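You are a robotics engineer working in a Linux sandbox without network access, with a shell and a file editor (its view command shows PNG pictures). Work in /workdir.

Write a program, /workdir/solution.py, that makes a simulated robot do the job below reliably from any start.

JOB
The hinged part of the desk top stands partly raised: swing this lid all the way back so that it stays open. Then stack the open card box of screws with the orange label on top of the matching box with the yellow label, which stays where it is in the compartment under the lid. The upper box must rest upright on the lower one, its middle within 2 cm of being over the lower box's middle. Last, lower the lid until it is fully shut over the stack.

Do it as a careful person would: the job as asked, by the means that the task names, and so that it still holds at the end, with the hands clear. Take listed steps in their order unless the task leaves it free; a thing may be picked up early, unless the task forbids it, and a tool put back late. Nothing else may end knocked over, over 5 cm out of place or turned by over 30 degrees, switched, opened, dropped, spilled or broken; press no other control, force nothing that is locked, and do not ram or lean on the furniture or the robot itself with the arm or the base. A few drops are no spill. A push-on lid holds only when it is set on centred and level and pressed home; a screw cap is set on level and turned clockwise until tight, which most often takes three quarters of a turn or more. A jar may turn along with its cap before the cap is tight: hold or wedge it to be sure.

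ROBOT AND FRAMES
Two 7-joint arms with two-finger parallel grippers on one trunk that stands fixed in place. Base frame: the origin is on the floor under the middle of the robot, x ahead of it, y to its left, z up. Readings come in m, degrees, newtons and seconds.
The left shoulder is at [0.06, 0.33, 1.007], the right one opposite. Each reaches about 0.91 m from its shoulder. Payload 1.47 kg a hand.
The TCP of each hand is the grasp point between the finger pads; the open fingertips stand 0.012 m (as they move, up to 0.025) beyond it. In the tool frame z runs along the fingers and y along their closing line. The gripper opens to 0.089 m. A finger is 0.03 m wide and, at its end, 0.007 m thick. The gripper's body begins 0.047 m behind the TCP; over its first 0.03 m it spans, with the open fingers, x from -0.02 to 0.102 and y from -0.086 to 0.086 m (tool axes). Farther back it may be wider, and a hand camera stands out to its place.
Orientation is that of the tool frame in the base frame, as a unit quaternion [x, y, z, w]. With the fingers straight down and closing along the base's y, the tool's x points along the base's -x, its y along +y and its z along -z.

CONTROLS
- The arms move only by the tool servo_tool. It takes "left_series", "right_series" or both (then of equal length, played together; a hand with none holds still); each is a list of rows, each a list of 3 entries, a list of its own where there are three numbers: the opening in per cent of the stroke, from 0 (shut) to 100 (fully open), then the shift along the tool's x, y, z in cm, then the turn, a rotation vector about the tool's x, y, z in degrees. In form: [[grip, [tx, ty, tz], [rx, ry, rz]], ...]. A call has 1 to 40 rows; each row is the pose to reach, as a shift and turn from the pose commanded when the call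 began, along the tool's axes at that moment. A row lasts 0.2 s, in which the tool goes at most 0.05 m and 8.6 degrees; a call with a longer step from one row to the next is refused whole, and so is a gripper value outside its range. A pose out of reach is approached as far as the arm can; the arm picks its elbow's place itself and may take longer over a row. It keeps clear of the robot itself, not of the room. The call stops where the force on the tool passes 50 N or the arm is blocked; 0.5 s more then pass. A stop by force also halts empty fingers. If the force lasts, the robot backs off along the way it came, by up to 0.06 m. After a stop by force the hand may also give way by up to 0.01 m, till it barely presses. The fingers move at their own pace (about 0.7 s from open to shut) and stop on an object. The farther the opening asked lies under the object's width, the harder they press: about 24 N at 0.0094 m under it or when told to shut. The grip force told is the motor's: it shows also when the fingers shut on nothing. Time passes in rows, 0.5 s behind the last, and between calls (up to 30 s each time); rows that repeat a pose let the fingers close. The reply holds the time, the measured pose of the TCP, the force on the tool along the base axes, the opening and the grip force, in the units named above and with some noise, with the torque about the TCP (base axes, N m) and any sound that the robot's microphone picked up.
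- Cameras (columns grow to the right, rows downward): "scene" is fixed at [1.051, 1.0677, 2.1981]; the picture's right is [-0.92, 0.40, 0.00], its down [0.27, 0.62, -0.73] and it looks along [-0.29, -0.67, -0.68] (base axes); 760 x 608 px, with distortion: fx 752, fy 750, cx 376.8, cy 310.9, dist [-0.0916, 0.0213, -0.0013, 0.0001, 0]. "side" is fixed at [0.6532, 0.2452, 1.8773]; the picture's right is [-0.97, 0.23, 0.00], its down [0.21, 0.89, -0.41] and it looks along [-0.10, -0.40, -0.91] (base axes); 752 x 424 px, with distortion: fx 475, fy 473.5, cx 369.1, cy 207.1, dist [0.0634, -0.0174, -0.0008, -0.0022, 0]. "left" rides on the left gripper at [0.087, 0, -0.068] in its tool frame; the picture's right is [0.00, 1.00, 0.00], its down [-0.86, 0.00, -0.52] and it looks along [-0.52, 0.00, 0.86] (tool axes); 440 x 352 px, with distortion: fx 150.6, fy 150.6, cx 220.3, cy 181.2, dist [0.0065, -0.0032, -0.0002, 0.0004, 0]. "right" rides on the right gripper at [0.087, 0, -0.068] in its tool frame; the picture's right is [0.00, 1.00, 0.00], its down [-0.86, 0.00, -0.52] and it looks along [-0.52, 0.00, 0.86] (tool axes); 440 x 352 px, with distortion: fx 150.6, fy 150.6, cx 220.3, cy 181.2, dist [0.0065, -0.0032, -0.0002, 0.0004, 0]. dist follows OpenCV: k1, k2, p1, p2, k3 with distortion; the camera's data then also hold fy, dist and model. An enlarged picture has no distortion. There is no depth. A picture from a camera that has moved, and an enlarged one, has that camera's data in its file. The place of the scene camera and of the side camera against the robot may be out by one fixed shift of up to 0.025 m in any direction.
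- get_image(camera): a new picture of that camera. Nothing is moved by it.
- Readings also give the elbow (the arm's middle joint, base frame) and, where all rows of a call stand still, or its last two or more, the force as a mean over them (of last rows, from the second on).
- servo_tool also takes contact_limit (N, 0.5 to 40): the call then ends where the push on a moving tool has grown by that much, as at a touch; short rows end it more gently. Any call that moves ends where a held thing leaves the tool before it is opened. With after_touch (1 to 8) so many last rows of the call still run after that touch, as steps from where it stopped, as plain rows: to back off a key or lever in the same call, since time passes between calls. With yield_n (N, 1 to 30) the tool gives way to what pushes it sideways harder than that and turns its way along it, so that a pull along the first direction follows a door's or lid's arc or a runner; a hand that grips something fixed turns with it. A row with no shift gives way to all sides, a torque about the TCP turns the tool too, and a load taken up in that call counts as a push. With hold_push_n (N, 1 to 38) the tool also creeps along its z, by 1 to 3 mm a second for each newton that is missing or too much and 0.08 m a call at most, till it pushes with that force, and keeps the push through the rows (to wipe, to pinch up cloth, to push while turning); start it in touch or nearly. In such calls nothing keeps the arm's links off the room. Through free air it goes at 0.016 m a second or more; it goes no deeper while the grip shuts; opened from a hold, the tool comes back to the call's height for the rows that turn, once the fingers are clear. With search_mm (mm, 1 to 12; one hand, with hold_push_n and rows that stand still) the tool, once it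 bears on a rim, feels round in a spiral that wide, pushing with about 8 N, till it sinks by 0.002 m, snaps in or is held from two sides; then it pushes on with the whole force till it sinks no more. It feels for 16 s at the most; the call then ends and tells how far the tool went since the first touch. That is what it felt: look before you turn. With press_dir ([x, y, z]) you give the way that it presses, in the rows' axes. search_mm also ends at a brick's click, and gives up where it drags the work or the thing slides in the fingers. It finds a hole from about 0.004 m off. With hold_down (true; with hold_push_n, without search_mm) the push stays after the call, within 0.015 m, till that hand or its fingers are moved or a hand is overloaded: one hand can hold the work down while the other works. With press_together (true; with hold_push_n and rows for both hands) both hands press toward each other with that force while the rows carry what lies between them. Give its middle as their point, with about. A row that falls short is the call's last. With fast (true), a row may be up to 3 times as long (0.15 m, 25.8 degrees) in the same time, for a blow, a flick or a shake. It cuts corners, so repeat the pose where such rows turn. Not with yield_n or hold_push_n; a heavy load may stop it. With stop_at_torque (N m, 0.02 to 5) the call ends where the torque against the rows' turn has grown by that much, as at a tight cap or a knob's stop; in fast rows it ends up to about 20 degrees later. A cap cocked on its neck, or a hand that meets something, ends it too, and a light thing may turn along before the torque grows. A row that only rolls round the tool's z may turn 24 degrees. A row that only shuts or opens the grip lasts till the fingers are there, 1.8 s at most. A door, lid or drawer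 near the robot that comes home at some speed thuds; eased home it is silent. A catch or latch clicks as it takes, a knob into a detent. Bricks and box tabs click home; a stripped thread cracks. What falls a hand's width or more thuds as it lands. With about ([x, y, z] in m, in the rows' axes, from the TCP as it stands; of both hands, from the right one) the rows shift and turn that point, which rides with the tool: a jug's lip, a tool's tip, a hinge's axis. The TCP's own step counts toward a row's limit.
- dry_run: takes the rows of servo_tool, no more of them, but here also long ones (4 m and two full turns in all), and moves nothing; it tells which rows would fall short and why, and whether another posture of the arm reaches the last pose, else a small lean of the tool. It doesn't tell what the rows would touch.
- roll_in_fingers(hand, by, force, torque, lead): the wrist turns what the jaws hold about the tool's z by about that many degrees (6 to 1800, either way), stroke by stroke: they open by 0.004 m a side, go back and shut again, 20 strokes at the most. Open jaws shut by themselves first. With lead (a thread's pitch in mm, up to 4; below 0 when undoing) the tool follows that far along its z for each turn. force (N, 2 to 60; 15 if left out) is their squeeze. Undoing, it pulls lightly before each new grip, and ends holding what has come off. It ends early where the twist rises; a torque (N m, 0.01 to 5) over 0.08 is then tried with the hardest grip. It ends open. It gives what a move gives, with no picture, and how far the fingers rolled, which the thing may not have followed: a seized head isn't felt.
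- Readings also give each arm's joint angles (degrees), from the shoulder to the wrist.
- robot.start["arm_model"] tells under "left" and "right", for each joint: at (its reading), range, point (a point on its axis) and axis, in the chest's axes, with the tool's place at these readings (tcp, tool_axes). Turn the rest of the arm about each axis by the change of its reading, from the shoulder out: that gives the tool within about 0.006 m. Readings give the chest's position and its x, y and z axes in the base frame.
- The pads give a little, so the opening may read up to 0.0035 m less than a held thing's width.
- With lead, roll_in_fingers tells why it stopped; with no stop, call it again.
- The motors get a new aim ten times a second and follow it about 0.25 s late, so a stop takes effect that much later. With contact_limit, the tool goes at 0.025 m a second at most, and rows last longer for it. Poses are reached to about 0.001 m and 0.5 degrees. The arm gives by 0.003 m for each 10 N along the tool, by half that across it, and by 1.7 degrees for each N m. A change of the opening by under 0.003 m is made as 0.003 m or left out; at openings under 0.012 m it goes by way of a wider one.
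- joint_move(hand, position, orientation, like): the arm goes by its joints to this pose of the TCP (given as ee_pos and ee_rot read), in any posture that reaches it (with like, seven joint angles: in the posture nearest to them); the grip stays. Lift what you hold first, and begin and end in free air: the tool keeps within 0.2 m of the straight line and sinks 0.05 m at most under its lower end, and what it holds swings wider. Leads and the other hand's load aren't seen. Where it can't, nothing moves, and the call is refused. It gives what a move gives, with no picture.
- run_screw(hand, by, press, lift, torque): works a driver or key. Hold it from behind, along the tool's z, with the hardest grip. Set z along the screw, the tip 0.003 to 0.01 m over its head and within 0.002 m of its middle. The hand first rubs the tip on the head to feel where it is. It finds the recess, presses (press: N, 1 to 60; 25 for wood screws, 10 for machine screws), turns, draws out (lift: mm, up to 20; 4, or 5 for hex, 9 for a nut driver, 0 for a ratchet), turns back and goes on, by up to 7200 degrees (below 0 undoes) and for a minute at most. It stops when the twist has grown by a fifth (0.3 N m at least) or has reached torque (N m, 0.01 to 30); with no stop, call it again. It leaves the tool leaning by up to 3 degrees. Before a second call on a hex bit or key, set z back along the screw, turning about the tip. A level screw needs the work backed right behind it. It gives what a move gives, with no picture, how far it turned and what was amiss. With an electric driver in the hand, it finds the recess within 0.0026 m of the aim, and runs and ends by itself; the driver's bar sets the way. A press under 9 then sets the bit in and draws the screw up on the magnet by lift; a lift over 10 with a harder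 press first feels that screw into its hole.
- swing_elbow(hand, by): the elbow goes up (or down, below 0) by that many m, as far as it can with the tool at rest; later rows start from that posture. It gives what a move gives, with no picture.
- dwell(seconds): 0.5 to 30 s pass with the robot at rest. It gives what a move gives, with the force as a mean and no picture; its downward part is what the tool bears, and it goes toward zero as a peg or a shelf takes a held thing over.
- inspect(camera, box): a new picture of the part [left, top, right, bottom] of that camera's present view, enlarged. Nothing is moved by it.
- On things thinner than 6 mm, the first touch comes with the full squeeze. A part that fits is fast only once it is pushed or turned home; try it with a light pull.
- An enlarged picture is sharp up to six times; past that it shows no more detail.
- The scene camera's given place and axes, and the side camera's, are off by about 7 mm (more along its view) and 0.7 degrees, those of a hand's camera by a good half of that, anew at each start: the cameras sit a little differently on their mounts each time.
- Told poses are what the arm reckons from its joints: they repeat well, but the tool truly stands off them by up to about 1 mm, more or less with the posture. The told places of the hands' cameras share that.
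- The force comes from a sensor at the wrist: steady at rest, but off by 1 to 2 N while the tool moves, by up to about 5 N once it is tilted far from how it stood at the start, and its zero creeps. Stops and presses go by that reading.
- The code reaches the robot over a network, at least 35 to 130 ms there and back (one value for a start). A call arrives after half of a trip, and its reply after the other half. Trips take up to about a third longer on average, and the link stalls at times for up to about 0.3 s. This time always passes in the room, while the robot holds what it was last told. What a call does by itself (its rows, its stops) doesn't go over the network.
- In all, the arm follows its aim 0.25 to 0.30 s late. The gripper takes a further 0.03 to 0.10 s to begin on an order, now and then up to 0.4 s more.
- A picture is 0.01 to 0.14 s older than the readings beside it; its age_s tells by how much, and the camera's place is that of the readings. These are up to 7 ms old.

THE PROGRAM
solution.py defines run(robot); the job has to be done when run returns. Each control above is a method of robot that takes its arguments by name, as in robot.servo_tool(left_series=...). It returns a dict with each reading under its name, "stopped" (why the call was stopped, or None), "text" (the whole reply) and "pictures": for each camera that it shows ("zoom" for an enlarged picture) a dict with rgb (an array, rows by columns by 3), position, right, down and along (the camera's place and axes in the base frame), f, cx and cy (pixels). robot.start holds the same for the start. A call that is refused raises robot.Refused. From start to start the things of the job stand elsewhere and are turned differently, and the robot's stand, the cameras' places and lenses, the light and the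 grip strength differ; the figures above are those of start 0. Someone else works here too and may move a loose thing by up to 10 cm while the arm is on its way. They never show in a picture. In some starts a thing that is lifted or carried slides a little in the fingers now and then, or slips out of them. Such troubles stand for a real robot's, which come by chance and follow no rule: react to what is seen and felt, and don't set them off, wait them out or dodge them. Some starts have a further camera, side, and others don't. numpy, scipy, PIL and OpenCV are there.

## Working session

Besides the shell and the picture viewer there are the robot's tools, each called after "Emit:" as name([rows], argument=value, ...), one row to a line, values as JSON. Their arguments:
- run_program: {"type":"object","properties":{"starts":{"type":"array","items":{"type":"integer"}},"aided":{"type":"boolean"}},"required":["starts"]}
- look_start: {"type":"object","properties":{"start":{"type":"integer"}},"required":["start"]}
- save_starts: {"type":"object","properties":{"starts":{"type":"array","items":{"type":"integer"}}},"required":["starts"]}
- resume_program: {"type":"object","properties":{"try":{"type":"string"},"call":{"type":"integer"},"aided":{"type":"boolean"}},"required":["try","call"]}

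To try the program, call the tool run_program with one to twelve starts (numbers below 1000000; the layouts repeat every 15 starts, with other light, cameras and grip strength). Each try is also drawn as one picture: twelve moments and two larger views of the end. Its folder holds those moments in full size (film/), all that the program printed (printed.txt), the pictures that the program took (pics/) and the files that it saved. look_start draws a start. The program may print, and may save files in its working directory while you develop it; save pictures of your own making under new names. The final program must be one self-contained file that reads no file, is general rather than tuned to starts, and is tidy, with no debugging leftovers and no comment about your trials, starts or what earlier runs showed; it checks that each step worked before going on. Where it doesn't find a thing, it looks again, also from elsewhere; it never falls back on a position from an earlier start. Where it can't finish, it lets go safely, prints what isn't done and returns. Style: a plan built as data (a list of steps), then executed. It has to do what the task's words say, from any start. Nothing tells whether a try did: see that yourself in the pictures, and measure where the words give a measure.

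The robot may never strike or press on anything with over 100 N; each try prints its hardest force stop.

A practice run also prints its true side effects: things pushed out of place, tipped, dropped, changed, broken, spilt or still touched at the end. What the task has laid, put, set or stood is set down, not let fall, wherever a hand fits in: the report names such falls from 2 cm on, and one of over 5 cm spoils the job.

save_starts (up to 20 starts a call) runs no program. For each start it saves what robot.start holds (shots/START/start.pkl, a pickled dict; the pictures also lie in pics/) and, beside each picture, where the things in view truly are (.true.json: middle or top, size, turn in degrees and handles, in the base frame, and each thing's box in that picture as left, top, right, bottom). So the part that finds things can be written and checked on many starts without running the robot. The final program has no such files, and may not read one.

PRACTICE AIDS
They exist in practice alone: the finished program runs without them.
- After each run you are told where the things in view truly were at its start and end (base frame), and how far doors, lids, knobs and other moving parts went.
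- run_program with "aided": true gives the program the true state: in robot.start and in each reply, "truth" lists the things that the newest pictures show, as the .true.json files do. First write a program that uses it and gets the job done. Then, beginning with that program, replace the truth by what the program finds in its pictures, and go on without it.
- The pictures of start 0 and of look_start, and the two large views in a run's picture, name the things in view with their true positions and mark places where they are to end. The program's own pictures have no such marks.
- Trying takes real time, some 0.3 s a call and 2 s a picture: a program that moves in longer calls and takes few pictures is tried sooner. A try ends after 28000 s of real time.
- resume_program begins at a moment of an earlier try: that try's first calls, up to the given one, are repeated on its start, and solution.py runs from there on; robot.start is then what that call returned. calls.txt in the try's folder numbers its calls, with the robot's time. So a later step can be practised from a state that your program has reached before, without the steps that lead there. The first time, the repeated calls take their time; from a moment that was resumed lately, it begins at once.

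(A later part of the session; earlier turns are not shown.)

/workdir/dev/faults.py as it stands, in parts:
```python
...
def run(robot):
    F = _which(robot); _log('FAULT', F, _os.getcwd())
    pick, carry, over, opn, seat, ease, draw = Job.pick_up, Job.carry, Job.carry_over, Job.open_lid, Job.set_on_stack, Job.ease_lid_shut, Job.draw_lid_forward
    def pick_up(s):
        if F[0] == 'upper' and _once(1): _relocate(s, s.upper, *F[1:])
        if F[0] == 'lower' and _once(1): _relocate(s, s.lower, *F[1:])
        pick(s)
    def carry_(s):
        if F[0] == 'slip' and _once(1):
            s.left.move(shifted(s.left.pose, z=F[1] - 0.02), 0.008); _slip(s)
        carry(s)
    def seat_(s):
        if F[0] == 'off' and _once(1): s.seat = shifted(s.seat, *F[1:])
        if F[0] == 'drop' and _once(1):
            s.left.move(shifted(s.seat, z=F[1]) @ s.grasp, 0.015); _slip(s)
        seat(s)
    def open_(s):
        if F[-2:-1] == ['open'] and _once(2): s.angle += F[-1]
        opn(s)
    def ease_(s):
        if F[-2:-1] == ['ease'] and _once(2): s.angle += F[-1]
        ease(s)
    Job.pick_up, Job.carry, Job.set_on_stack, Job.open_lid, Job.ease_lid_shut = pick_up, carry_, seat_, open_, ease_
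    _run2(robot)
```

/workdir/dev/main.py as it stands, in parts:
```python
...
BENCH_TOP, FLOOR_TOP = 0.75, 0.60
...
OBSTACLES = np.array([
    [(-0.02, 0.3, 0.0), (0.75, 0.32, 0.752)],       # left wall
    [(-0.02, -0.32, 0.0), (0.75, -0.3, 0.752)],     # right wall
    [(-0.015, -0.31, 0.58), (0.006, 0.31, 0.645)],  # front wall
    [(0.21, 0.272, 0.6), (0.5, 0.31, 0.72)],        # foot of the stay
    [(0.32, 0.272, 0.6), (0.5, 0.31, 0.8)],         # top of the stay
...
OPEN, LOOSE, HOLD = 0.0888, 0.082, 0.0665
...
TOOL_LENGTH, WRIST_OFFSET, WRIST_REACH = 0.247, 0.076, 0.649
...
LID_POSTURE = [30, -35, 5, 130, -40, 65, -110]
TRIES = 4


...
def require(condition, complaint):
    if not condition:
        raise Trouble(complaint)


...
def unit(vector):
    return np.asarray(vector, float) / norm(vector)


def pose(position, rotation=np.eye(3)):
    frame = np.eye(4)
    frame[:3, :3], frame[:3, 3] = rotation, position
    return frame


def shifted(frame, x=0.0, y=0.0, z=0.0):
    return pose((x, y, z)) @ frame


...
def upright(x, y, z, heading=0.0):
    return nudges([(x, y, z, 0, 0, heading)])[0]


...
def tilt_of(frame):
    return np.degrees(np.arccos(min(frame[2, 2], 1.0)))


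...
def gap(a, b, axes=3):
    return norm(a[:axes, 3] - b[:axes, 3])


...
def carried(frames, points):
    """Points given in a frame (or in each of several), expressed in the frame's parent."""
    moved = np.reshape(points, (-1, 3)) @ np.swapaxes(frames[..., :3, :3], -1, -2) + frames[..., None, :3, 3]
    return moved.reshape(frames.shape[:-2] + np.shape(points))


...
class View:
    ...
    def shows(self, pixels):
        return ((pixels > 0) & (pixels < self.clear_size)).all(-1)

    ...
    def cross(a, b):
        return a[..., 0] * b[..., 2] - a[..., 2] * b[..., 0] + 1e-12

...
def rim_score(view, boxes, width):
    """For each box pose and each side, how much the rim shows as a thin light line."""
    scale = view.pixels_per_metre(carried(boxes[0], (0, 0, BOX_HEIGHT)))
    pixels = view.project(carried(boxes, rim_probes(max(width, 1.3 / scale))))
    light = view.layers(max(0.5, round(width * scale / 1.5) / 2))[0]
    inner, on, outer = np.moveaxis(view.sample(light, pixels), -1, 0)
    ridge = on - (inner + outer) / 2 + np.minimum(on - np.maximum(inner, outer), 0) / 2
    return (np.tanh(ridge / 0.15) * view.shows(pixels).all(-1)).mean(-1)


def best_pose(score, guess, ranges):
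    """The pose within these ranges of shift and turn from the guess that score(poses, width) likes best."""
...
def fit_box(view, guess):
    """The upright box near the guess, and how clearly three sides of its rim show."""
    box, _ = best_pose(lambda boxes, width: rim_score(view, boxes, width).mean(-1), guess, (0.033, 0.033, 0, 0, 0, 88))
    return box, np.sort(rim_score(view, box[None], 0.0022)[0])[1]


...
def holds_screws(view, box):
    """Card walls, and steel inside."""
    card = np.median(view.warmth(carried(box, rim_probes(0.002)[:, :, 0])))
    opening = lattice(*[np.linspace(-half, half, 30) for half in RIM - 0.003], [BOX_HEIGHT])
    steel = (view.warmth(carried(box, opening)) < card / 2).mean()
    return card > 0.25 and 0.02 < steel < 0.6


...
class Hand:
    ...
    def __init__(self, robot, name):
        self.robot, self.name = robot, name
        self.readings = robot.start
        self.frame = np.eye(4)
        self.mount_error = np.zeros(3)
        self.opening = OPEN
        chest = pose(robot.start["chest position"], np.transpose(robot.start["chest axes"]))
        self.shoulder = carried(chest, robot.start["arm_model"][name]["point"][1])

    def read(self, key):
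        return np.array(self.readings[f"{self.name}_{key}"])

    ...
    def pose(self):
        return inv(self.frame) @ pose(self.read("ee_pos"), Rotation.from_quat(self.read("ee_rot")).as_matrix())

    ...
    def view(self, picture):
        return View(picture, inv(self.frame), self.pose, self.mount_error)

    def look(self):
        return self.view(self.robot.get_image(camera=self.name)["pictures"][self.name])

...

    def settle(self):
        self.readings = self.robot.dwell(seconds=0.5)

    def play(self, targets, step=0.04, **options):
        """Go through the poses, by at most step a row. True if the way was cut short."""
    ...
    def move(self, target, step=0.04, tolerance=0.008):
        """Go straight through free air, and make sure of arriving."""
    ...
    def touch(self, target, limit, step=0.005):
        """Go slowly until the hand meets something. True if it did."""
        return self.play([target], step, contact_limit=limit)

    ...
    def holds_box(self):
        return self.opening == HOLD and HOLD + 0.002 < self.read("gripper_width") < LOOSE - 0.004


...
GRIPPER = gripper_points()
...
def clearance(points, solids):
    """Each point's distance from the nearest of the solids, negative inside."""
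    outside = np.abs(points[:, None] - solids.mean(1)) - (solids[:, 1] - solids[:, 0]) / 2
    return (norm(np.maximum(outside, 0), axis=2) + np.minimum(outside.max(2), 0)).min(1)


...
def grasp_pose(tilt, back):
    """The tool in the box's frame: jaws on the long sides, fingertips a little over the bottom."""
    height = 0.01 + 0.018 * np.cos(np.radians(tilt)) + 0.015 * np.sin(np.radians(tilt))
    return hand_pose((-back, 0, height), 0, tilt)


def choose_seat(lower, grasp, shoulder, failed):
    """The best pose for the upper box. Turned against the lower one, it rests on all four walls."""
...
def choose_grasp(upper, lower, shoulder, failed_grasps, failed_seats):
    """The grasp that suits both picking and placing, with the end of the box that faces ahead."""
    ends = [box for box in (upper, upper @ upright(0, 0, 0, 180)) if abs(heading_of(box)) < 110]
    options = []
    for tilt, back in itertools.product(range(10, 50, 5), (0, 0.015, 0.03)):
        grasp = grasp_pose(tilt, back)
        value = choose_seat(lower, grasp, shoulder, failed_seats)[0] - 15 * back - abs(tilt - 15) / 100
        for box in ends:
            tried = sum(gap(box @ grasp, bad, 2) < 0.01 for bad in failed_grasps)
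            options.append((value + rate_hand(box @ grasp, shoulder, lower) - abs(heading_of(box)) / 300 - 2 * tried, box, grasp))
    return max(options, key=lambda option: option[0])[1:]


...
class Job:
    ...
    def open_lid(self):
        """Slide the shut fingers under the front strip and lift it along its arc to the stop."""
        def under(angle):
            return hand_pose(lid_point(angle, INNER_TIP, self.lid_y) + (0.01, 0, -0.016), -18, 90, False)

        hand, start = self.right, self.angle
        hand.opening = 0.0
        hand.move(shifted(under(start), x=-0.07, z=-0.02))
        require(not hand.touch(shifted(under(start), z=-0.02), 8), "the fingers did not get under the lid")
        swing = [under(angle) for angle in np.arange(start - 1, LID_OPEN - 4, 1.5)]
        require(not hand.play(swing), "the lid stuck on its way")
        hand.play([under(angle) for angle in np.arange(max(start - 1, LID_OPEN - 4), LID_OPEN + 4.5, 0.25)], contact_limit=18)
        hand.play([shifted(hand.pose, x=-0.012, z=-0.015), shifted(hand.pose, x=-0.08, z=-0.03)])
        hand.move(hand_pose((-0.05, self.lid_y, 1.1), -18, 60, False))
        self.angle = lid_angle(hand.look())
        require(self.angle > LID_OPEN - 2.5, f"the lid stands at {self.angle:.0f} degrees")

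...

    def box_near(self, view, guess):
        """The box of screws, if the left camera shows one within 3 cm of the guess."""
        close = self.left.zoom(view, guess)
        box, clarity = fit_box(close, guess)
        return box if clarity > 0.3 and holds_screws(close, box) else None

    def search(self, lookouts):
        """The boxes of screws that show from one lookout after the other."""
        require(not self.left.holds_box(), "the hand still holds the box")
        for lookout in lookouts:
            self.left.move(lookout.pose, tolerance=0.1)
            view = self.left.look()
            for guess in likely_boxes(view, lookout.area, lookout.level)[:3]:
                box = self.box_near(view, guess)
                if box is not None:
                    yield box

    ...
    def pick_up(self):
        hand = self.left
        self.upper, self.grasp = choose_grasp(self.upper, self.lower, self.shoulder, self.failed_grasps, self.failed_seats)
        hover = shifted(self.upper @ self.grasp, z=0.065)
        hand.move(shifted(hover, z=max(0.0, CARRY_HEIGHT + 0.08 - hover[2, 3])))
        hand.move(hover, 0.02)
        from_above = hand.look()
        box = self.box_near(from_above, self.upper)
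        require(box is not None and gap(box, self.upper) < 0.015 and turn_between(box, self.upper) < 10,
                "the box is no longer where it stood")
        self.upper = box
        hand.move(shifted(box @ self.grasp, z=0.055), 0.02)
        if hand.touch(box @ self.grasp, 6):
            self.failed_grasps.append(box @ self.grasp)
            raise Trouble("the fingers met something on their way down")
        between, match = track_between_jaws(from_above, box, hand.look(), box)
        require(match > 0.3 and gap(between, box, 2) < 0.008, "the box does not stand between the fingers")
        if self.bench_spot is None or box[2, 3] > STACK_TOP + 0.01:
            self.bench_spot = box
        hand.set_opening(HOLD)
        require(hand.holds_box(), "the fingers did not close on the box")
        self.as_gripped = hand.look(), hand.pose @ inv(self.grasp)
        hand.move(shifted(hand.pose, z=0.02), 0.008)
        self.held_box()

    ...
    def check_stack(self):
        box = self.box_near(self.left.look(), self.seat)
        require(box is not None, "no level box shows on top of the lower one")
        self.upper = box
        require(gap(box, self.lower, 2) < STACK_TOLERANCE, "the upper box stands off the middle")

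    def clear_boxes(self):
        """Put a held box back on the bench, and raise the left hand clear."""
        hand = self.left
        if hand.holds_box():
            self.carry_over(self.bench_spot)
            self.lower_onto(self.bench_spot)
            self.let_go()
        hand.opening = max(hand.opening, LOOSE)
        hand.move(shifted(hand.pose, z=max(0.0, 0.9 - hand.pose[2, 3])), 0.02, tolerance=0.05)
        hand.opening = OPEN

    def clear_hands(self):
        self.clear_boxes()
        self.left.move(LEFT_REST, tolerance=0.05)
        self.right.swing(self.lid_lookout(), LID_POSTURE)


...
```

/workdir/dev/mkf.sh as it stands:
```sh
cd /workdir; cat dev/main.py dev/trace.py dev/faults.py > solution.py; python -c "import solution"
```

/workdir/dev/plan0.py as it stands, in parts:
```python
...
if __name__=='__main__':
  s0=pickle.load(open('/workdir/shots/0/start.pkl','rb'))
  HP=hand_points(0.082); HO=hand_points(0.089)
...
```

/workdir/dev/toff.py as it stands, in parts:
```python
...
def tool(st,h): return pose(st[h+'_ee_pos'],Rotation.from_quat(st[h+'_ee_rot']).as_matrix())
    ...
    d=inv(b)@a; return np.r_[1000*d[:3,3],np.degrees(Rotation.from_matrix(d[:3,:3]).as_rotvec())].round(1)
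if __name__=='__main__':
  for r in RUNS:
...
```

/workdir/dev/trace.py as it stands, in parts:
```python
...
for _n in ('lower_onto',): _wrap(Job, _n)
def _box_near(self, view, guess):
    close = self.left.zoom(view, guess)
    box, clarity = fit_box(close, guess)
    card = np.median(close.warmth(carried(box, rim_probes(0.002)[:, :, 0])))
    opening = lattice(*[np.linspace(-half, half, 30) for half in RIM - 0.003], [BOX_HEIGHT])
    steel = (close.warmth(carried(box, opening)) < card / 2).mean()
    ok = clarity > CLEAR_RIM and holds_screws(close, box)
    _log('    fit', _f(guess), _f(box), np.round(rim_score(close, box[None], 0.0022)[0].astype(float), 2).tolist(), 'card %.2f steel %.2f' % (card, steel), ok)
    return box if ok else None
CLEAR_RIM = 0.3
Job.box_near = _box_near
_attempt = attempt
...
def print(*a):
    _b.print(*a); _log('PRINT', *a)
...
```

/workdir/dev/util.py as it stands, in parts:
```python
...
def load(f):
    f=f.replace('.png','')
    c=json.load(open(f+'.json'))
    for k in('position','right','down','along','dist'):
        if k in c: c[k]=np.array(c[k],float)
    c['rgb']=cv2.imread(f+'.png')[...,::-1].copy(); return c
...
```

```bash
cd /workdir && grep -rhoi "stopped in row.*" runs/*/printed.txt runs/*/log.txt 2>/dev/null | sed 's/[0-9.]\+/#/g' | cut -c1-150 | sort | uniq -c | sort -rn | head; grep -rhi "block" runs/*/printed.txt runs/*/log.txt 2>/dev/null | grep -v "sanding" | cut -c1-330 | head -5; grep -c " dwell " runs/01*/log.txt | grep -v ":0"
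```

```text
     62 stopped in row # (right hand): the force on the tool changed by as much as was asked; the commanded pose now 
     27 stopped in row # (left hand): the force on the tool changed by as much as was asked; the commanded pose now l
     19 stopped in row # (right hand): the force on the tool changed by as much as was asked; the commanded pose now l
     11 stopped in row # (left hand): the force on the tool changed by as much as was asked; the commanded pose now li
      3 stopped in row # (right hand): the force on the tool changed by as much as  p [#, -#, #] F [-#, -#, #] w # # q [#, -#, -#, #, -#, #, -#] []
      2 stopped in row # (right hand): the force on the tool changed by as much as p [#, -#, #] F [-#, -#, #] w # # q [#, #, -#, #, -#, #, -#] []
      2 stopped in row # (right hand): the force on the tool changed by as much as p [#, -#, #] F [-#, #, -#] w # # q [#, #, #, #, -#, #, -#] []
      2 stopped in row # (right hand): the force on the tool changed by as much as p [#, -#, #] F [-#, #, #] w # # q [#, #, -#, #, -#, #, -#] []
      2 stopped in row # (right hand): the force on the tool changed by as much as p [#, -#, #] F [#, -#, -#] w # # q [#, #, #, #, -#, #, -#] []
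      2 stopped in row # (right hand): the force on the tool changed by as much as  p [#, -#, #] F [-#, #, #] w # # q [#, -#, -#, #, -#, #, -#] []
79 20.2 stopped in row 4 (right hand): the arm was blocked (hand on something outside); the commanded pose is now the measured one p [0.8893, -0.149, 1.2354] F [-1.8, -1.2, -2.9] T [-0.07, -0.43, 0.17] w 0.012 23.7 q [9.8, 46.1, 0.7, 45.6, -85.0, 10.0, -5.2] ['stops so far: 1', 'stopped in row 4 (right hand): the arm was blocked
runs/010_start106/log.txt:1
runs/010_start109/log.txt:1
runs/010_start112/log.txt:1
runs/011_start118/log.txt:1
runs/011_start121/log.txt:1
runs/011_start122/log.txt:1
runs/011_start123/log.txt:1
runs/012_start124/log.txt:1
runs/013_start127/log.txt:2
runs/013_start128/log.txt:1
runs/013_start129/log.txt:1
runs/013_start130/log.txt:2
runs/013_start131/log.txt:1
runs/013_start132/log.txt:3
runs/013_start133/log.txt:2
runs/013_start134/log.txt:2
```

```bash
cd /workdir && for r in 010_start109 011_start118 011_start121 011_start122 013_start130; do echo $r; grep -B2 -A1 " dwell " runs/$r/log.txt | cut -c1-190; done; grep -n "def move" -A10 dev/main.py | head -14
```

```text
010_start109
   68 servo r 124.0 n2 p [0.5254, -0.2719, 1.0064] F [1.4, 0.7, 0.0] w 0.0 20.5 q [15, -22, -4, 148, -85, 24, -80] 
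   69 servo r 126.0 n6 p [0.4372, -0.2688, 1.1693] F [1.3, 1.2, 0.6] w 0.0 20.2 q [31, -46, -5, 138, -40, 58, -124] 
   70 dwell r 127.0 n0 p [0.4375, -0.2689, 1.1692] F [1.3, 1.2, 0.5] w 0.0 19.6 q [31, -46, -5, 138, -40, 58, -123] 
   71 servo r 128.0 n2 p [0.4396, -0.2697, 1.1706] F [1.3, 1.2, 0.3] w 0.0 20.6 q [31, -45, -5, 137, -40, 58, -124] 
011_start118
   54 servo l 96.3 n5 p [0.6038, -0.0632, 0.8999] F [0.4, -0.2, -0.3] w 0.0888 0.0 q [5, 40, 40, 85, -29, 52, 7] 
   55 servo l 99.9 n14 p [0.5038, 0.4261, 1.0479] F [0.2, -0.3, -0.4] w 0.0888 0.1 q [-36, -24, 19, 134, 21, 46, -28] 
   56 dwell l 101.0 n0 p [0.504, 0.4257, 1.0477] F [0.2, -0.3, -0.7] w 0.0888 0.1 q [-36, -24, 19, 134, 21, 46, -28] 
   57 servo l 102.0 n2 p [0.5019, 0.4234, 1.0504] F [0.6, -0.2, -0.4] w 0.0888 0.1 q [-36, -24, 19, 134, 21, 47, -28] 
011_start121
   38 servo l 76.7 n3 p [0.6224, 0.1834, 0.8285] F [0.0, 0.2, -0.9] w 0.0707 14.7 q [-10, 26, 27, 115, -29, 30, 36] 
   39 servo l 80.1 n14 p [0.6697, -0.067, 0.8271] F [-0.2, 0.5, -0.7] w 0.0707 15.4 q [21, 61, 27, 52, -29, 66, 35] 
   40 dwell l 81.2 n0 p [0.6701, -0.067, 0.828] F [0.0, 0.2, -0.6] w 0.0707 14.9 q [21, 61, 27, 52, -29, 66, 35] 
   41 servo l 82.2 n2 p [0.6712, -0.0672, 0.8289] F [0.0, 0.2, -0.6] w 0.0707 15.2 q [22, 62, 27, 50, -29, 67, 35] 
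011_start122
STEP swing the lid back
   10 servo r 21.3 n8 p [0.4842, -0.2592, 0.9158] F [-3.1, -4.4, -0.8] w 0.0 22.0 q [26, 1, 9, 163, -127, 80, -13] 
   11 dwell r 22.4 n0 p [0.4846, -0.2597, 0.9163] F [-3.1, -4.3, -0.6] w 0.0 21.8 q [26, 1, 9, 163, -127, 80, -13] 
   12 servo r 23.5 n2 p [0.4856, -0.2612, 0.9162] F [-2.9, -4.6, -0.6] w 0.0 21.7 q [26, 1, 9, 163, -126, 80, -13] 
013_start130
   72 servo l 132.2 n5 p [0.7876, -0.0225, 0.9005] F [0.6, 0.7, -0.6] w 0.0888 0.0 q [45, 55, -28, 68, 33, 24, -10] 
   73 servo l 135.9 n14 p [0.6013, 0.4207, 1.0481] F [0.6, 0.2, -0.1] w 0.0888 0.1 q [49, -8, -57, 117, -4, 42, -8] 
   74 dwell l 136.9 n0 p [0.6013, 0.4209, 1.0483] F [0.7, 0.3, -0.1] w 0.0888 0.1 q [49, -8, -57, 117, -4, 42, -8] 
   75 servo l 137.9 n2 p [0.6022, 0.4191, 1.05] F [0.9, 0.1, -0.3] w 0.0888 0.0 q [49, -8, -57, 117, -4, 43, -7] 
--
STEP draw the lid forward
   78 servo r 144.3 n7 p [0.6903, -0.2857, 1.2823] F [-0.4, 0.0, 0.0] w 0.0 20.4 q [14, -5, -6, 105, -97, 25, -80] 
   79 dwell r 145.4 n0 p [0.6899, -0.2857, 1.2824] F [-0.5, -0.2, 0.1] w 0.0 20.3 q [14, -5, -6, 105, -97, 25, -80] 
   80 servo r 146.4 n2 p [0.6903, -0.2875, 1.2834] F [-0.6, 0.0, -0.3] w 0.0 20.5 q [14, -5, -6, 105, -98, 26, -80] 
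447:    def move(self, target, step=0.04, tolerance=0.008):
448-        """Go straight through free air, and make sure of arriving."""
449-        stopped = self.play([target, target], step)
450-        if gap(self.pose, target) > 0.002:
451-            self.settle()
452-            require(not stopped or "block" in self.readings["text"] or norm(self.force) < 10, "the hand met something")
453-            self.play([target, target], min(step, 0.015), contact_limit=15)
454-        require(gap(self.pose, target) < tolerance, f"the {self.name} hand did not get where it should")
455-
456-    def touch(self, target, limit, step=0.005):
457-        """Go slowly until the hand meets something. True if it did."""
```

```bash
cd /workdir && python - <<'E'
import re,glob,ast,numpy as np
for d in sorted(glob.glob('runs/01[01]_*')):
    out={}
    for l in open(d+'/log.txt'):
        if l.startswith('STEP'): step=l[5:].strip()
        m=re.match(r'\s+\d+ (\w+) r [\d.]+ n(\d+) p (\[.*?\]) F (\[.*?\])',l)
        if m: out.setdefault(step,[]).append(np.array(ast.literal_eval(m[4])))
    def rel(step,ref,idx): 
        F=out[step]; return ' '.join('%5.1f,%5.1f'%tuple((F[i]-F[ref])[[0,2]]) for i in idx)
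    print(d[-3:],'open',rel('swing the lid back',-5,[-4,-3]),'| draw',' '.join('%4.1f'%np.linalg.norm(f-out['draw the lid forward'][2]) for f in out['draw the lid forward'][3:9]),'| ease',' '.join('%4.1f'%np.linalg.norm(f-out['ease the lid shut'][1]) for f in out['ease the lid shut'][2:]))
E
```

```text
106 open  -2.2, -7.9   3.0, -6.2 | draw  2.8  8.2  7.4  5.1  3.5  0.9 | ease  0.1  9.6  7.6  8.5 15.8  0.5  0.6  0.7  1.2  0.3
107 open  -2.2, -8.7   1.8, -5.5 | draw  2.6  9.7  6.7  5.3  2.8  0.6 | ease  0.2  9.9  7.4  9.8 17.5  0.3  0.4  0.1  0.3  0.5
108 open  -2.0, -8.7  -0.6, -5.4 | draw  0.8  9.6  7.4  5.3  3.8  0.4 | ease  0.4  9.6  9.0  9.5 16.8  0.6  0.4  0.6  1.5  0.9
109 open  -2.1, -7.6   3.0, -6.1 | draw  3.0  9.1  6.7  5.3  3.8  1.1 | ease  0.6 10.8  8.6  8.7 16.9  0.5  0.9  0.7  1.0  0.8
110 open  -1.6, -8.4  -1.4, -5.8 | draw  2.0 10.4  7.0  6.1  4.7  0.3 | ease  0.4  9.8  8.9  8.6 15.8  0.7  0.5  0.4  0.2  0.8
111 open  -2.5, -8.1   0.0, -5.5 | draw  3.0  9.6  7.4  5.6  3.7  0.4 | ease  0.4 10.0  8.8  9.6 16.6  0.2  0.1  0.4  0.2  0.2
112 open  -0.2,  6.1  -0.5,  5.8 | draw  2.9  9.1  7.2  5.1  3.7  0.1 | ease  2.2  9.8  8.7  8.6 16.6  0.5  0.3  0.2  0.7  0.5
113 open  -3.2, -7.1  -0.1, -4.1 | draw  3.9  9.4  6.2  4.2  3.5  0.6 | ease  2.8  8.7 10.0  8.8 16.1  0.4  0.1  0.4  0.6  0.2
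114 open  -2.7, -6.6  -0.2, -5.4 | draw  2.5  9.6  7.0  5.6  3.9  0.4 | ease  2.3  9.7  7.1  9.4 16.6  0.8  0.8  0.5  1.6  0.7
115 open  -1.2, -8.0  -0.7, -5.5 | draw  3.2 10.0  7.1  5.6  3.9  0.1 | ease  0.5 11.8  7.5  8.5 13.6  0.4  0.5  0.3  0.2  0.5
116 open  -1.7, -8.4  -1.2, -5.4 | draw  1.6  9.4  7.0  4.8  4.6  0.2 | ease  0.6  8.9  7.2  8.7 17.6  0.2  0.3  0.2  1.4  0.4
117 open  -2.1, -8.1  -0.5, -5.9 | draw  2.9  8.5  7.1  4.7  3.2  0.5 | ease  0.3  8.7  8.8  8.5 15.5  0.5  0.1  0.4  0.2  0.4
118 open  -1.9, -6.7  -1.1, -5.2 | draw  4.7  9.2  7.3  4.4  3.7  0.6 | ease  0.6  9.6  7.3  8.8 16.7  0.8  1.0  1.1  1.0  0.9
119 open  -2.1, -7.8  -1.1, -5.8 | draw  3.1  9.4  6.9  5.7  3.3  1.1 | ease  0.2  9.3  8.2  8.6 13.7  0.3  0.2  0.2  0.3  0.3
120 open  -2.7, -7.7  -1.7, -5.4 | draw  4.0  9.8  7.3  5.2  4.4  0.6 | ease  0.7 10.9  9.2  7.8 17.8  1.0  0.7  0.5  0.7  0.9
121 open  -1.7, -8.7   2.3, -6.1 | draw  1.9  9.5  7.7  5.6  3.6  0.9 | ease  0.4 10.5  8.4  8.3 15.8  0.6  0.4  0.3  0.2  0.8
122 open  -1.0, -7.7  -0.9, -5.4 | draw  1.8  9.1  7.4  6.0  4.2  2.2 | ease  0.4 10.6  8.0  8.9 15.2  0.5  0.7  0.7  1.4  0.7
123 open  -0.9, -9.2   3.2, -5.5 | draw  0.4  0.6  0.6 11.0  6.5  5.3 | ease  0.5 10.0  8.4  9.2 17.3  0.3  0.2  0.3  0.3  0.2
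```

```bash
cd /workdir && python - <<'E'
s=open('dev/main.py').read()
def rep(a,b):
    global s
    assert s.count(a)==1,(s.count(a),a); s=s.replace(a,b)
rep('''    """The upright box near the guess, and how clearly three sides of its rim show."""
    box, _ = best_pose(lambda boxes, width: rim_score(view, boxes, width).mean(-1), guess, (0.033, 0.033, 0, 0, 0, 88))
    return box, np.sort(rim_score(view, box[None], 0.0022)[0])[1]
''','''    """The upright box near the guess, and how clearly its rim shows."""
    return best_pose(lambda boxes, width: rim_score(view, boxes, width), guess, (0.033, 0.033, 0, 0, 0, 88))
''')
rep('''    """For each box pose and each side, how much the rim shows as a thin light line."""''','''    """For each box pose, how much the rim shows as a thin light line."""''')
rep("return (np.tanh(ridge / 0.15) * view.shows(pixels).all(-1)).mean(-1)","return (np.tanh(ridge / 0.15) * view.shows(pixels).all(-1)).mean((-2, -1))")
rep("return card > 0.25 and","return card > 0.38 and")
rep('''        stopped = self.play([target, target], step)
        if gap(self.pose, target) > 0.002:
            self.settle()
            require(not stopped or "block" in self.readings["text"] or norm(self.force) < 10, "the hand met something")
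            self.play([target, target], min(step, 0.015), contact_limit=15)
''','''        stopped = self.play([target, target], step)
        require(not stopped, self.readings["stopped"])
        if gap(self.pose, target) > 0.002:
            self.readings = self.robot.dwell(seconds=0.5)
            self.touch(target, 10)
''')
rep('''    def settle(self):
        self.readings = self.robot.dwell(seconds=0.5)

''','')
rep('''    def box_near(self, view, guess):''','''    def box_near(self, view, guess, least_clarity):''')
rep("return box if clarity > 0.3 and holds_screws(close, box) else None","return box if clarity > least_clarity and holds_screws(close, box) else None")
rep("box = self.box_near(view, guess)\n","box = self.box_near(view, guess, 0.66)\n")
rep("self.box_near(from_above, self.upper)","self.box_near(from_above, self.upper, 0.35)")
rep("self.box_near(self.left.look(), self.seat)","self.box_near(self.left.look(), self.seat, 0.5)")
rep('''        hand.move(shifted(under(start), x=-0.07, z=-0.02))
        require(not hand.touch(shifted(under(start), z=-0.02), 8), "the fingers did not get under the lid")
''','''        hand.move(shifted(under(start), x=-0.105, z=0.03), 0.025, tolerance=0.04)
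        way_in = [shifted(under(start), x=x, z=-0.02) for x in (-0.06, 0)]
        require(not hand.play(way_in, 0.005, contact_limit=8), "the fingers did not get under the lid")
''')
open('dev/main.py','w').write(s)
t=open('dev/trace.py').read()
t=t.replace("def _box_near(self, view, guess):","def _box_near(self, view, guess, least):").replace("clarity > CLEAR_RIM","clarity > least").replace("CLEAR_RIM = 0.3\n","")
t=t.replace("np.round(rim_score(close, box[None], 0.0022)[0].astype(float), 2).tolist()","[round(float(clarity), 2)] * 2")
open('dev/trace.py','w').write(t)
E
cat > dev/fault.json <<'E'
{"143": ["off", 0.012, 0.012], "135": ["off", -0.014, -0.008], "137": ["off", 0.0, -0.024], "148": ["none", "open", 8], "144": ["drop", 0.14], "139": ["slip", 0.03], "158": ["none"], "*": ["none"]}
E
sh dev/mkf.sh
```

```text
(no output)
```

Emit:
run_program(starts=[143,135,137,148,144,139])

```text
start 143: the program ran to its end; ended at 224 s after 124 calls; force stops 0; side effects: none; picture: runs/014_start143/film.png
truly, at the start (base frame, m): hinged desk lid middle [0.713, -0.13, 0.916], turned to 38.0 degrees (shut 0.0, open 80.0); box of hinge screws middle [0.503, 0.232, 0.772], turned -90.0 degrees; box of wood screws middle [0.601, -0.016, 0.622], turned -167.0 degrees
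truly, at the end (base frame, m): hinged desk lid middle [0.65, -0.13, 0.729], turned to -0.0 degrees (shut 0.0, open 80.0); box of hinge screws middle [0.6, -0.011, 0.667], turned -109.0 degrees; box of wood screws middle [0.602, -0.015, 0.622], turned -166.0 degrees; pencil middle [0.57, 0.505, 0.754], turned 3.0 degrees; cross screwdriver middle [0.58, 0.59, 0.765], turned -10.0 degrees; steel dish middle [0.73, 0.45, 0.77], turned -90.0 degrees; wooden stick middle [0.51, 0.76, 0.752], turned -76.0 degrees; spare rocker switch middle [0.607, 0.75, 0.76], turned -65.0 degrees; wide heat-shrink sleeve middle [0.733, 0.632, 0.757], turned -92.0 degrees; sanding block middle [0.74, 0.28, 0.765], turned -85.0 degrees; wide heat-shrink sleeve middle [0.747, 0.628, 0.757], turned -90.0 degrees
truly, parts that move: hinged desk lid turns from 0 (shut) to 80 (open) degrees: 38 at the start, -0 to 80 on the way, -0 at the end; lid stay tube turns from -5 (shut) to 60 (open) degrees: 14.8 at the start, -0.1 to 14.8 on the way, -0.1 at the end; lid stay rod slides from -5 (shut) to 160 (open) mm: 119.4 at the start, 119.4 to 119.4 on the way, 119.4 at the end
Could not confirm the stack: the upper box stands off the middle.
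The boxes are stacked and the lid is shut.

start 135: the program ran to its end; ended at 227 s after 122 calls; force stops 0; side effects: none; picture: runs/014_start135/film.png
truly, at the start (base frame, m): hinged desk lid middle [0.863, -0.28, 0.916], turned to 38.0 degrees (shut 0.0, open 80.0); box of hinge screws middle [0.737, 0.116, 0.772], turned -90.0 degrees; box of wood screws middle [0.732, -0.054, 0.622], turned 40.0 degrees
truly, at the end (base frame, m): hinged desk lid middle [0.8, -0.28, 0.729], turned to -0.0 degrees (shut 0.0, open 80.0); box of hinge screws middle [0.734, -0.055, 0.667], turned -65.0 degrees; box of wood screws middle [0.732, -0.053, 0.622], turned 40.0 degrees; pencil middle [0.72, 0.355, 0.754], turned 3.0 degrees; steel dish middle [0.88, 0.3, 0.77], turned -90.0 degrees; wide heat-shrink sleeve middle [0.883, 0.482, 0.757], turned -92.0 degrees; wide heat-shrink sleeve middle [0.897, 0.478, 0.757], turned -90.0 degrees; sanding block middle [0.89, 0.13, 0.765], turned -85.0 degrees
truly, parts that move: hinged desk lid turns from 0 (shut) to 80 (open) degrees: 38 at the start, -0 to 80 on the way, -0 at the end; lid stay tube turns from -5 (shut) to 60 (open) degrees: 14.8 at the start, -0.1 to 14.8 on the way, -0.1 at the end; lid stay rod slides from -5 (shut) to 160 (open) mm: 119.4 at the start, -0.1 to 119.4 on the way, -0.1 at the end
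Could not confirm the stack: the upper box stands off the middle.
The boxes are stacked and the lid is shut.

start 137: the program ran to its end; ended at 226 s after 122 calls; force stops 0; side effects: none; picture: runs/014_start137/film.png
truly, at the start (base frame, m): hinged desk lid middle [0.813, -0.23, 0.916], turned to 38.0 degrees (shut 0.0, open 80.0); box of hinge screws middle [0.637, 0.26, 0.772], turned -90.0 degrees; box of wood screws middle [0.618, -0.015, 0.622], turned 139.0 degrees
truly, at the end (base frame, m): hinged desk lid middle [0.75, -0.23, 0.729], turned to -0.0 degrees (shut 0.0, open 80.0); box of hinge screws middle [0.619, -0.015, 0.667], turned -180.0 degrees; box of wood screws middle [0.618, -0.015, 0.622], turned 139.0 degrees; pencil middle [0.67, 0.405, 0.754], turned 3.0 degrees; steel dish middle [0.83, 0.35, 0.77], turned -90.0 degrees; sanding block middle [0.84, 0.18, 0.765], turned -85.0 degrees
truly, parts that move: hinged desk lid turns from 0 (shut) to 80 (open) degrees: 38 at the start, -0 to 80 on the way, -0 at the end; lid stay tube turns from -5 (shut) to 60 (open) degrees: 14.8 at the start, -0.1 to 14.8 on the way, -0.1 at the end; lid stay rod slides from -5 (shut) to 160 (open) mm: 119.4 at the start, -0.1 to 119.4 on the way, -0.1 at the end
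Could not confirm the stack: the upper box stands off the middle.
The boxes are stacked and the lid is shut.

start 148: the program ran to its end; ended at 173 s after 86 calls; force stops 0; side effects: none; picture: runs/014_start148/film.png
truly, at the start (base frame, m): hinged desk lid middle [0.763, -0.18, 0.916], turned to 38.0 degrees (shut 0.0, open 80.0); box of hinge screws middle [0.546, 0.224, 0.772], turned -90.0 degrees; box of wood screws middle [0.604, -0.065, 0.622], turned 78.0 degrees
truly, at the end (base frame, m): hinged desk lid middle [0.7, -0.18, 0.729], turned to -0.0 degrees (shut 0.0, open 80.0); box of hinge screws middle [0.602, -0.067, 0.667], turned -135.0 degrees; box of wood screws middle [0.604, -0.065, 0.622], turned 78.0 degrees; pencil middle [0.62, 0.455, 0.754], turned 3.0 degrees; steel dish middle [0.78, 0.4, 0.77], turned -90.0 degrees; sanding block middle [0.79, 0.23, 0.765], turned -85.0 degrees
truly, parts that move: hinged desk lid turns from 0 (shut) to 80 (open) degrees: 38 at the start, -0 to 80 on the way, -0 at the end; lid stay tube turns from -5 (shut) to 60 (open) degrees: 14.8 at the start, -0.1 to 14.8 on the way, -0.1 at the end; lid stay rod slides from -5 (shut) to 160 (open) mm: 119.4 at the start, -0.1 to 119.4 on the way, -0.1 at the end
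Could not swing the lid back: the fingers did not get under the lid.
The boxes are stacked and the lid is shut.

start 144: the program ran to its end; ended at 236 s after 137 calls; force stops 0; side effects: screws was dropped, not set down; picture: runs/014_start144/film.png
truly, at the start (base frame, m): hinged desk lid middle [0.813, -0.28, 0.916], turned to 38.0 degrees (shut 0.0, open 80.0); box of hinge screws middle [0.633, 0.17, 0.772], turned -90.0 degrees; box of wood screws middle [0.613, -0.117, 0.622], turned -158.0 degrees
truly, at the end (base frame, m): hinged desk lid middle [0.75, -0.28, 0.729], turned to -0.0 degrees (shut 0.0, open 80.0); box of hinge screws middle [0.614, -0.116, 0.667], turned -110.0 degrees; box of wood screws middle [0.613, -0.115, 0.622], turned -161.0 degrees; pencil middle [0.67, 0.355, 0.754], turned 3.0 degrees; cross screwdriver middle [0.68, 0.44, 0.765], turned -10.0 degrees; steel dish middle [0.83, 0.3, 0.77], turned -90.0 degrees; wooden stick middle [0.61, 0.61, 0.752], turned -76.0 degrees; spare rocker switch middle [0.707, 0.6, 0.76], turned -65.0 degrees; wide heat-shrink sleeve middle [0.833, 0.482, 0.757], turned -92.0 degrees; wide heat-shrink sleeve middle [0.847, 0.478, 0.757], turned -90.0 degrees; sanding block middle [0.84, 0.13, 0.765], turned -85.0 degrees
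truly, parts that move: hinged desk lid turns from 0 (shut) to 80 (open) degrees: 38 at the start, -0 to 80 on the way, -0 at the end; lid stay tube turns from -5 (shut) to 60 (open) degrees: 14.4 at the start, -0.1 to 14.8 on the way, -0.1 at the end; lid stay rod slides from -5 (shut) to 160 (open) mm: 119.4 at the start, -0.1 to 119.4 on the way, -0.1 at the end
Could not set it on the lower box: the box is not in the fingers.
The boxes are stacked and the lid is shut.

start 139: the program ran to its end; ended at 168 s after 86 calls; force stops 0; side effects: none; picture: runs/014_start139/film.png
truly, at the start (base frame, m): hinged desk lid middle [0.813, -0.23, 0.916], turned to 38.0 degrees (shut 0.0, open 80.0); box of hinge screws middle [0.681, 0.27, 0.772], turned -90.0 degrees; box of wood screws middle [0.746, -0.082, 0.622], turned -44.0 degrees
truly, at the end (base frame, m): hinged desk lid middle [0.75, -0.23, 0.729], turned to -0.0 degrees (shut 0.0, open 80.0); box of hinge screws middle [0.743, -0.082, 0.667], turned -111.0 degrees; box of wood screws middle [0.746, -0.082, 0.622], turned -44.0 degrees; pencil middle [0.67, 0.405, 0.754], turned 3.0 degrees; cross screwdriver middle [0.68, 0.49, 0.765], turned -10.0 degrees; steel dish middle [0.83, 0.35, 0.77], turned -90.0 degrees; wide heat-shrink sleeve middle [0.833, 0.532, 0.757], turned -92.0 degrees; wide heat-shrink sleeve middle [0.847, 0.528, 0.757], turned -90.0 degrees; sanding block middle [0.84, 0.18, 0.765], turned -85.0 degrees
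truly, parts that move: hinged desk lid turns from 0 (shut) to 80 (open) degrees: 38 at the start, -0 to 80 on the way, -0 at the end; lid stay tube turns from -5 (shut) to 60 (open) degrees: 14.8 at the start, -0.1 to 14.8 on the way, -0.1 at the end; lid stay rod slides from -5 (shut) to 160 (open) mm: 119.4 at the start, -0.1 to 119.4 on the way, -0.1 at the end
The boxes are stacked and the lid is shut.
```

```bash
cd /workdir/dev && cat > t6.py <<'E'
from main import *
import pickle,sys
s=pickle.load(open('/workdir/shots/0/start.pkl','rb'))
chest=pose(s["chest position"],np.transpose(s["chest axes"])); SH=carried(chest,s["arm_model"]['left']["point"][1])
def parts(tool,shoulder):
    axis=tool[:3,2]; flange=tool[:3,3]-TOOL_LENGTH*axis
    inward=unit(np.cross(axis,np.cross(shoulder-flange,axis))); wrist=flange+WRIST_OFFSET*inward
    return WRIST_REACH-norm(shoulder-wrist), clearance(carried(tool,GRIPPER),OBSTACLES).min()
def ev(dx,dy,u,l,h):
    sh=SH-(dx,dy,0); U=upright(*u,BENCH_TOP); L=upright(*l,FLOOR_TOP,h)
    box,g=choose_grasp(U,L,sh,[],[]); _,seat=choose_seat(L,g,sh,[])
    return round(180-tilt_of(g)),round(-1000*g[0,3]),[round(1000*v) for v in parts(box@g,sh)+parts(seat@g,sh)]
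LAY={0:(.603,-.28,(.737,.116),(.732,-.054),40),1:(.503,-.18,(.622,.183),(.669,-.067),51),2:(.553,-.23,(.637,.26),(.618,-.015),139),3:(.553,-.23,(.609,.188),(.669,-.127),-61),4:(.553,-.23,(.681,.27),(.746,-.082),-44),5:(.553,-.13,(.637,.32),(.698,.091),70),6:(.553,-.23,(.631,.131),(.722,-.03),-71),7:(.503,-.18,(.544,.311),(.602,-.061),-101),8:(.453,-.13,(.503,.232),(.601,-.016),-167),9:(.553,-.28,(.633,.17),(.613,-.117),-158),10:(.603,-.18,(.645,.236),(.819,-.033),24),11:(.553,-.23,(.693,.327),(.632,-.012),99),12:(.503,-.23,(.587,.269),(.557,-.034),-162),13:(.503,-.18,(.546,.224),(.604,-.065),78),14:(.503,-.28,(.575,.241),(.698,-.182),75)}
if __name__=='__main__':
  for k,(dx,dy,u,l,h) in LAY.items(): print(k,np.round(np.subtract(l,(dx,dy)),3),ev(dx,dy,np.subtract(u,(dx,dy)),np.subtract(l,(dx,dy)),h+90))
  for dx,dy in((.603,-.28),(.603,-.23),(.553,-.28),(.653,-.18)):
    print(dx,dy,[(l,ev(dx,dy,(.09,.45),l,20)) for l in((.06,.1),(.14,.1),(.22,.1),(.22,.22))])
E
python t6.py
```

```text
0 [0.129 0.226] (45, 30, [179, 29, 24, 22])
1 [0.166 0.113] (15, 0, [203, 12, 42, 87])
2 [0.065 0.215] (10, 0, [185, 108, 82, 17])
3 [0.116 0.103] (20, 0, [235, 48, 28, 83])
4 [0.193 0.148] (35, 0, [224, 114, 27, 39])
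5 [0.145 0.221] (25, 15, [259, 73, 98, 20])
6 [0.169 0.2  ] (20, 0, [195, 11, 30, 16])
7 [0.099 0.119] (15, 0, [302, 108, 106, 52])
8 [0.148 0.114] (15, 0, [331, 12, 131, 87])
9 [0.06  0.163] (15, 0, [189, 75, 61, 29])
10 [0.216 0.147] (40, 30, [292, 46, 25, 34])
11 [0.079 0.218] (25, 0, [188, 168, 32, 27])
12 [0.054 0.196] (15, 0, [255, 115, 146, 20])
13 [0.101 0.115] (15, 0, [287, 36, 102, 54])
14 [0.195 0.098] (35, 15, [336, 133, 26, 71])
0.603 -0.28 [((0.06, 0.1), (30, 0, [180, 72, 26, 30])), ((0.14, 0.1), (45, 30, [237, 68, 18, 54])), ((0.22, 0.1), (45, 30, [237, 68, -44, 68])), ((0.22, 0.22), (40, 30, [230, 70, 5, -8]))]
0.603 -0.23 [((0.06, 0.1), (20, 0, [161, 74, 31, 31])), ((0.14, 0.1), (40, 15, [228, 70, 25, 66])), ((0.22, 0.1), (45, 30, [249, 68, -17, 68])), ((0.22, 0.22), (45, 30, [249, 68, 25, -4]))]
0.553 -0.28 [((0.06, 0.1), (20, 0, [197, 74, 34, 31])), ((0.14, 0.1), (45, 0, [256, 68, 27, 65])), ((0.22, 0.1), (45, 30, [283, 68, -5, 68])), ((0.22, 0.22), (45, 30, [283, 68, 25, 8]))]
0.653 -0.18 [((0.06, 0.1), (25, 0, [135, 73, 34, 32])), ((0.14, 0.1), (40, 30, [202, 70, 25, 62])), ((0.22, 0.1), (45, 30, [209, 68, -36, 74])), ((0.22, 0.22), (45, 30, [209, 68, 3, -4]))]
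```

```bash
cd /workdir && python - <<'E'
s=open('dev/main.py').read()
def rep(a,b):
    global s
    assert s.count(a)==1,(s.count(a),a); s=s.replace(a,b)
rep('''    for tilt, back in itertools.product(range(10, 50, 5), (0, 0.015, 0.03)):
''','''    for tilt, back in GRASPS:
''')
rep('''TRIES = 4
''','''GRASPS = [*itertools.product(range(10, 50, 5), (0, 0.015, 0.03)), (50, 0.034), (55, 0.038)]
TRIES = 4
''')
rep('''    """The tool in the box's frame: jaws on the long sides, fingertips a little over the bottom."""''',
    '''    """The tool in the box's frame: jaws on the long sides, leaning by tilt, this far back from the middle."""''')
rep('''        require(not self.left.holds_box(), "the hand still holds the box")
''','''        self.clear_boxes()
''')
rep('''        hand.opening = max(hand.opening, LOOSE)
        hand.move(shifted(hand.pose, z=max(0.0, 0.9 - hand.pose[2, 3])), 0.02, tolerance=0.05)
''','''        if hand.pose[2, 3] < 0.87:
            hand.opening = max(hand.opening, LOOSE)
            hand.move(shifted(hand.pose, z=0.9 - hand.pose[2, 3]), 0.02, tolerance=0.05)
''')
open('dev/main.py','w').write(s)
f=open('dev/faults.py').read()
f=f.replace("    pick, carry, over,","    if F[0] == 'grasp': GRASPS[:] = [tuple(F[1:])]\n    pick, carry, over,")
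open('dev/faults.py','w').write(f)
E
cat > dev/fault.json <<'E'
{"145": ["grasp", 55, 0.038], "150": ["grasp", 55, 0.038], "149": ["grasp", 50, 0.034], "*": ["none"]}
E
sh dev/mkf.sh; cd dev; python t6.py | cut -c1-230
```

```text
0 [0.129 0.226] (45, 30, [179, 29, 24, 22])
1 [0.166 0.113] (15, 0, [203, 12, 42, 87])
2 [0.065 0.215] (10, 0, [185, 108, 82, 17])
3 [0.116 0.103] (20, 0, [235, 48, 28, 83])
4 [0.193 0.148] (35, 0, [224, 114, 27, 39])
5 [0.145 0.221] (25, 15, [259, 73, 98, 20])
6 [0.169 0.2  ] (20, 0, [195, 11, 30, 16])
7 [0.099 0.119] (15, 0, [302, 108, 106, 52])
8 [0.148 0.114] (15, 0, [331, 12, 131, 87])
9 [0.06  0.163] (15, 0, [189, 75, 61, 29])
10 [0.216 0.147] (40, 30, [292, 46, 25, 34])
11 [0.079 0.218] (25, 0, [188, 168, 32, 27])
12 [0.054 0.196] (15, 0, [255, 115, 146, 20])
13 [0.101 0.115] (15, 0, [287, 36, 102, 54])
14 [0.195 0.098] (35, 15, [336, 133, 26, 71])
0.603 -0.28 [((0.06, 0.1), (30, 0, [180, 72, 26, 30])), ((0.14, 0.1), (55, 38, [251, 65, 27, 35])), ((0.22, 0.1), (55, 38, [251, 65, -33, 75])), ((0.22, 0.22), (55, 38, [251, 65, 7, 3]))]
0.603 -0.23 [((0.06, 0.1), (20, 0, [161, 74, 31, 31])), ((0.14, 0.1), (40, 15, [228, 70, 25, 66])), ((0.22, 0.1), (55, 38, [262, 65, -9, 74])), ((0.22, 0.22), (55, 38, [262, 65, 24, 11]))]
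0.553 -0.28 [((0.06, 0.1), (20, 0, [197, 74, 34, 31])), ((0.14, 0.1), (45, 0, [256, 68, 27, 65])), ((0.22, 0.1), (55, 38, [296, 65, 5, 75])), ((0.22, 0.22), (55, 38, [296, 65, 24, 19]))]
0.653 -0.18 [((0.06, 0.1), (25, 0, [135, 73, 34, 32])), ((0.14, 0.1), (40, 30, [202, 70, 25, 62])), ((0.22, 0.1), (55, 38, [222, 65, -26, 74])), ((0.22, 0.22), (55, 38, [222, 65, 11, 3]))]
```

Emit:
run_program(starts=[145,150,149])

```text
start 145: the program ran to its end; ended at 167 s after 81 calls; force stops 0; side effects: none; picture: runs/015_start145/film.png
truly, at the start (base frame, m): hinged desk lid middle [0.863, -0.18, 0.916], turned to 38.0 degrees (shut 0.0, open 80.0); box of hinge screws middle [0.645, 0.236, 0.772], turned -90.0 degrees; box of wood screws middle [0.819, -0.033, 0.622], turned 24.0 degrees
truly, at the end (base frame, m): hinged desk lid middle [0.8, -0.18, 0.729], turned to -0.0 degrees (shut 0.0, open 80.0); box of hinge screws middle [0.818, -0.032, 0.667], turned -100.0 degrees; box of wood screws middle [0.819, -0.033, 0.622], turned 24.0 degrees; steel dish middle [0.88, 0.4, 0.77], turned -90.0 degrees
truly, parts that move: hinged desk lid turns from 0 (shut) to 80 (open) degrees: 38 at the start, -0 to 80 on the way, -0 at the end; lid stay tube turns from -5 (shut) to 60 (open) degrees: 14.8 at the start, 14.8 to 14.8 on the way, 14.8 at the end; lid stay rod slides from -5 (shut) to 160 (open) mm: 119.4 at the start, 119.4 to 119.4 on the way, 119.4 at the end
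The boxes are stacked and the lid is shut.

start 150: the program ran to its end; ended at 168 s after 81 calls; force stops 0; side effects: none; picture: runs/015_start150/film.png
truly, at the start (base frame, m): hinged desk lid middle [0.863, -0.28, 0.916], turned to 38.0 degrees (shut 0.0, open 80.0); box of hinge screws middle [0.737, 0.116, 0.772], turned -90.0 degrees; box of wood screws middle [0.732, -0.054, 0.622], turned 40.0 degrees
truly, at the end (base frame, m): hinged desk lid middle [0.8, -0.28, 0.729], turned to -0.0 degrees (shut 0.0, open 80.0); box of hinge screws middle [0.731, -0.057, 0.667], turned -70.0 degrees; box of wood screws middle [0.732, -0.054, 0.622], turned 40.0 degrees; pencil middle [0.72, 0.355, 0.754], turned 3.0 degrees; cross screwdriver middle [0.73, 0.44, 0.765], turned -10.0 degrees; steel dish middle [0.88, 0.3, 0.77], turned -90.0 degrees; wide heat-shrink sleeve middle [0.883, 0.482, 0.757], turned -92.0 degrees; wide heat-shrink sleeve middle [0.897, 0.478, 0.757], turned -90.0 degrees; sanding block middle [0.89, 0.13, 0.765], turned -85.0 degrees
truly, parts that move: hinged desk lid turns from 0 (shut) to 80 (open) degrees: 38 at the start, -0 to 80 on the way, -0 at the end; lid stay tube turns from -5 (shut) to 60 (open) degrees: 14.8 at the start, -0.1 to 14.8 on the way, -0.1 at the end; lid stay rod slides from -5 (shut) to 160 (open) mm: 119.4 at the start, -0.1 to 119.4 on the way, -0.1 at the end
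The boxes are stacked and the lid is shut.

start 149: the program ran to its end; ended at 165 s after 81 calls; force stops 0; side effects: none; picture: runs/015_start149/film.png
truly, at the start (base frame, m): hinged desk lid middle [0.763, -0.28, 0.916], turned to 38.0 degrees (shut 0.0, open 80.0); box of hinge screws middle [0.575, 0.241, 0.772], turned -90.0 degrees; box of wood screws middle [0.698, -0.182, 0.622], turned 75.0 degrees
truly, at the end (base frame, m): hinged desk lid middle [0.7, -0.28, 0.729], turned to -0.0 degrees (shut 0.0, open 80.0); box of hinge screws middle [0.697, -0.18, 0.667], turned -91.0 degrees; box of wood screws middle [0.698, -0.182, 0.622], turned 75.0 degrees; pencil middle [0.62, 0.355, 0.754], turned 3.0 degrees; cross screwdriver middle [0.63, 0.44, 0.765], turned -10.0 degrees; steel dish middle [0.78, 0.3, 0.77], turned -90.0 degrees; sanding block middle [0.79, 0.13, 0.765], turned -85.0 degrees
truly, parts that move: hinged desk lid turns from 0 (shut) to 80 (open) degrees: 38 at the start, -0 to 80 on the way, -0 at the end; lid stay tube turns from -5 (shut) to 60 (open) degrees: 14.4 at the start, -0.1 to 14.8 on the way, -0.1 at the end; lid stay rod slides from -5 (shut) to 160 (open) mm: 45 at the start, -0.1 to 119.4 on the way, -0.1 at the end; spare switch rocker turns from -8 (shut) to 8 (open) degrees: -8 at the start, -8 to -8 on the way, -8 at the end
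The boxes are stacked and the lid is shut.
```

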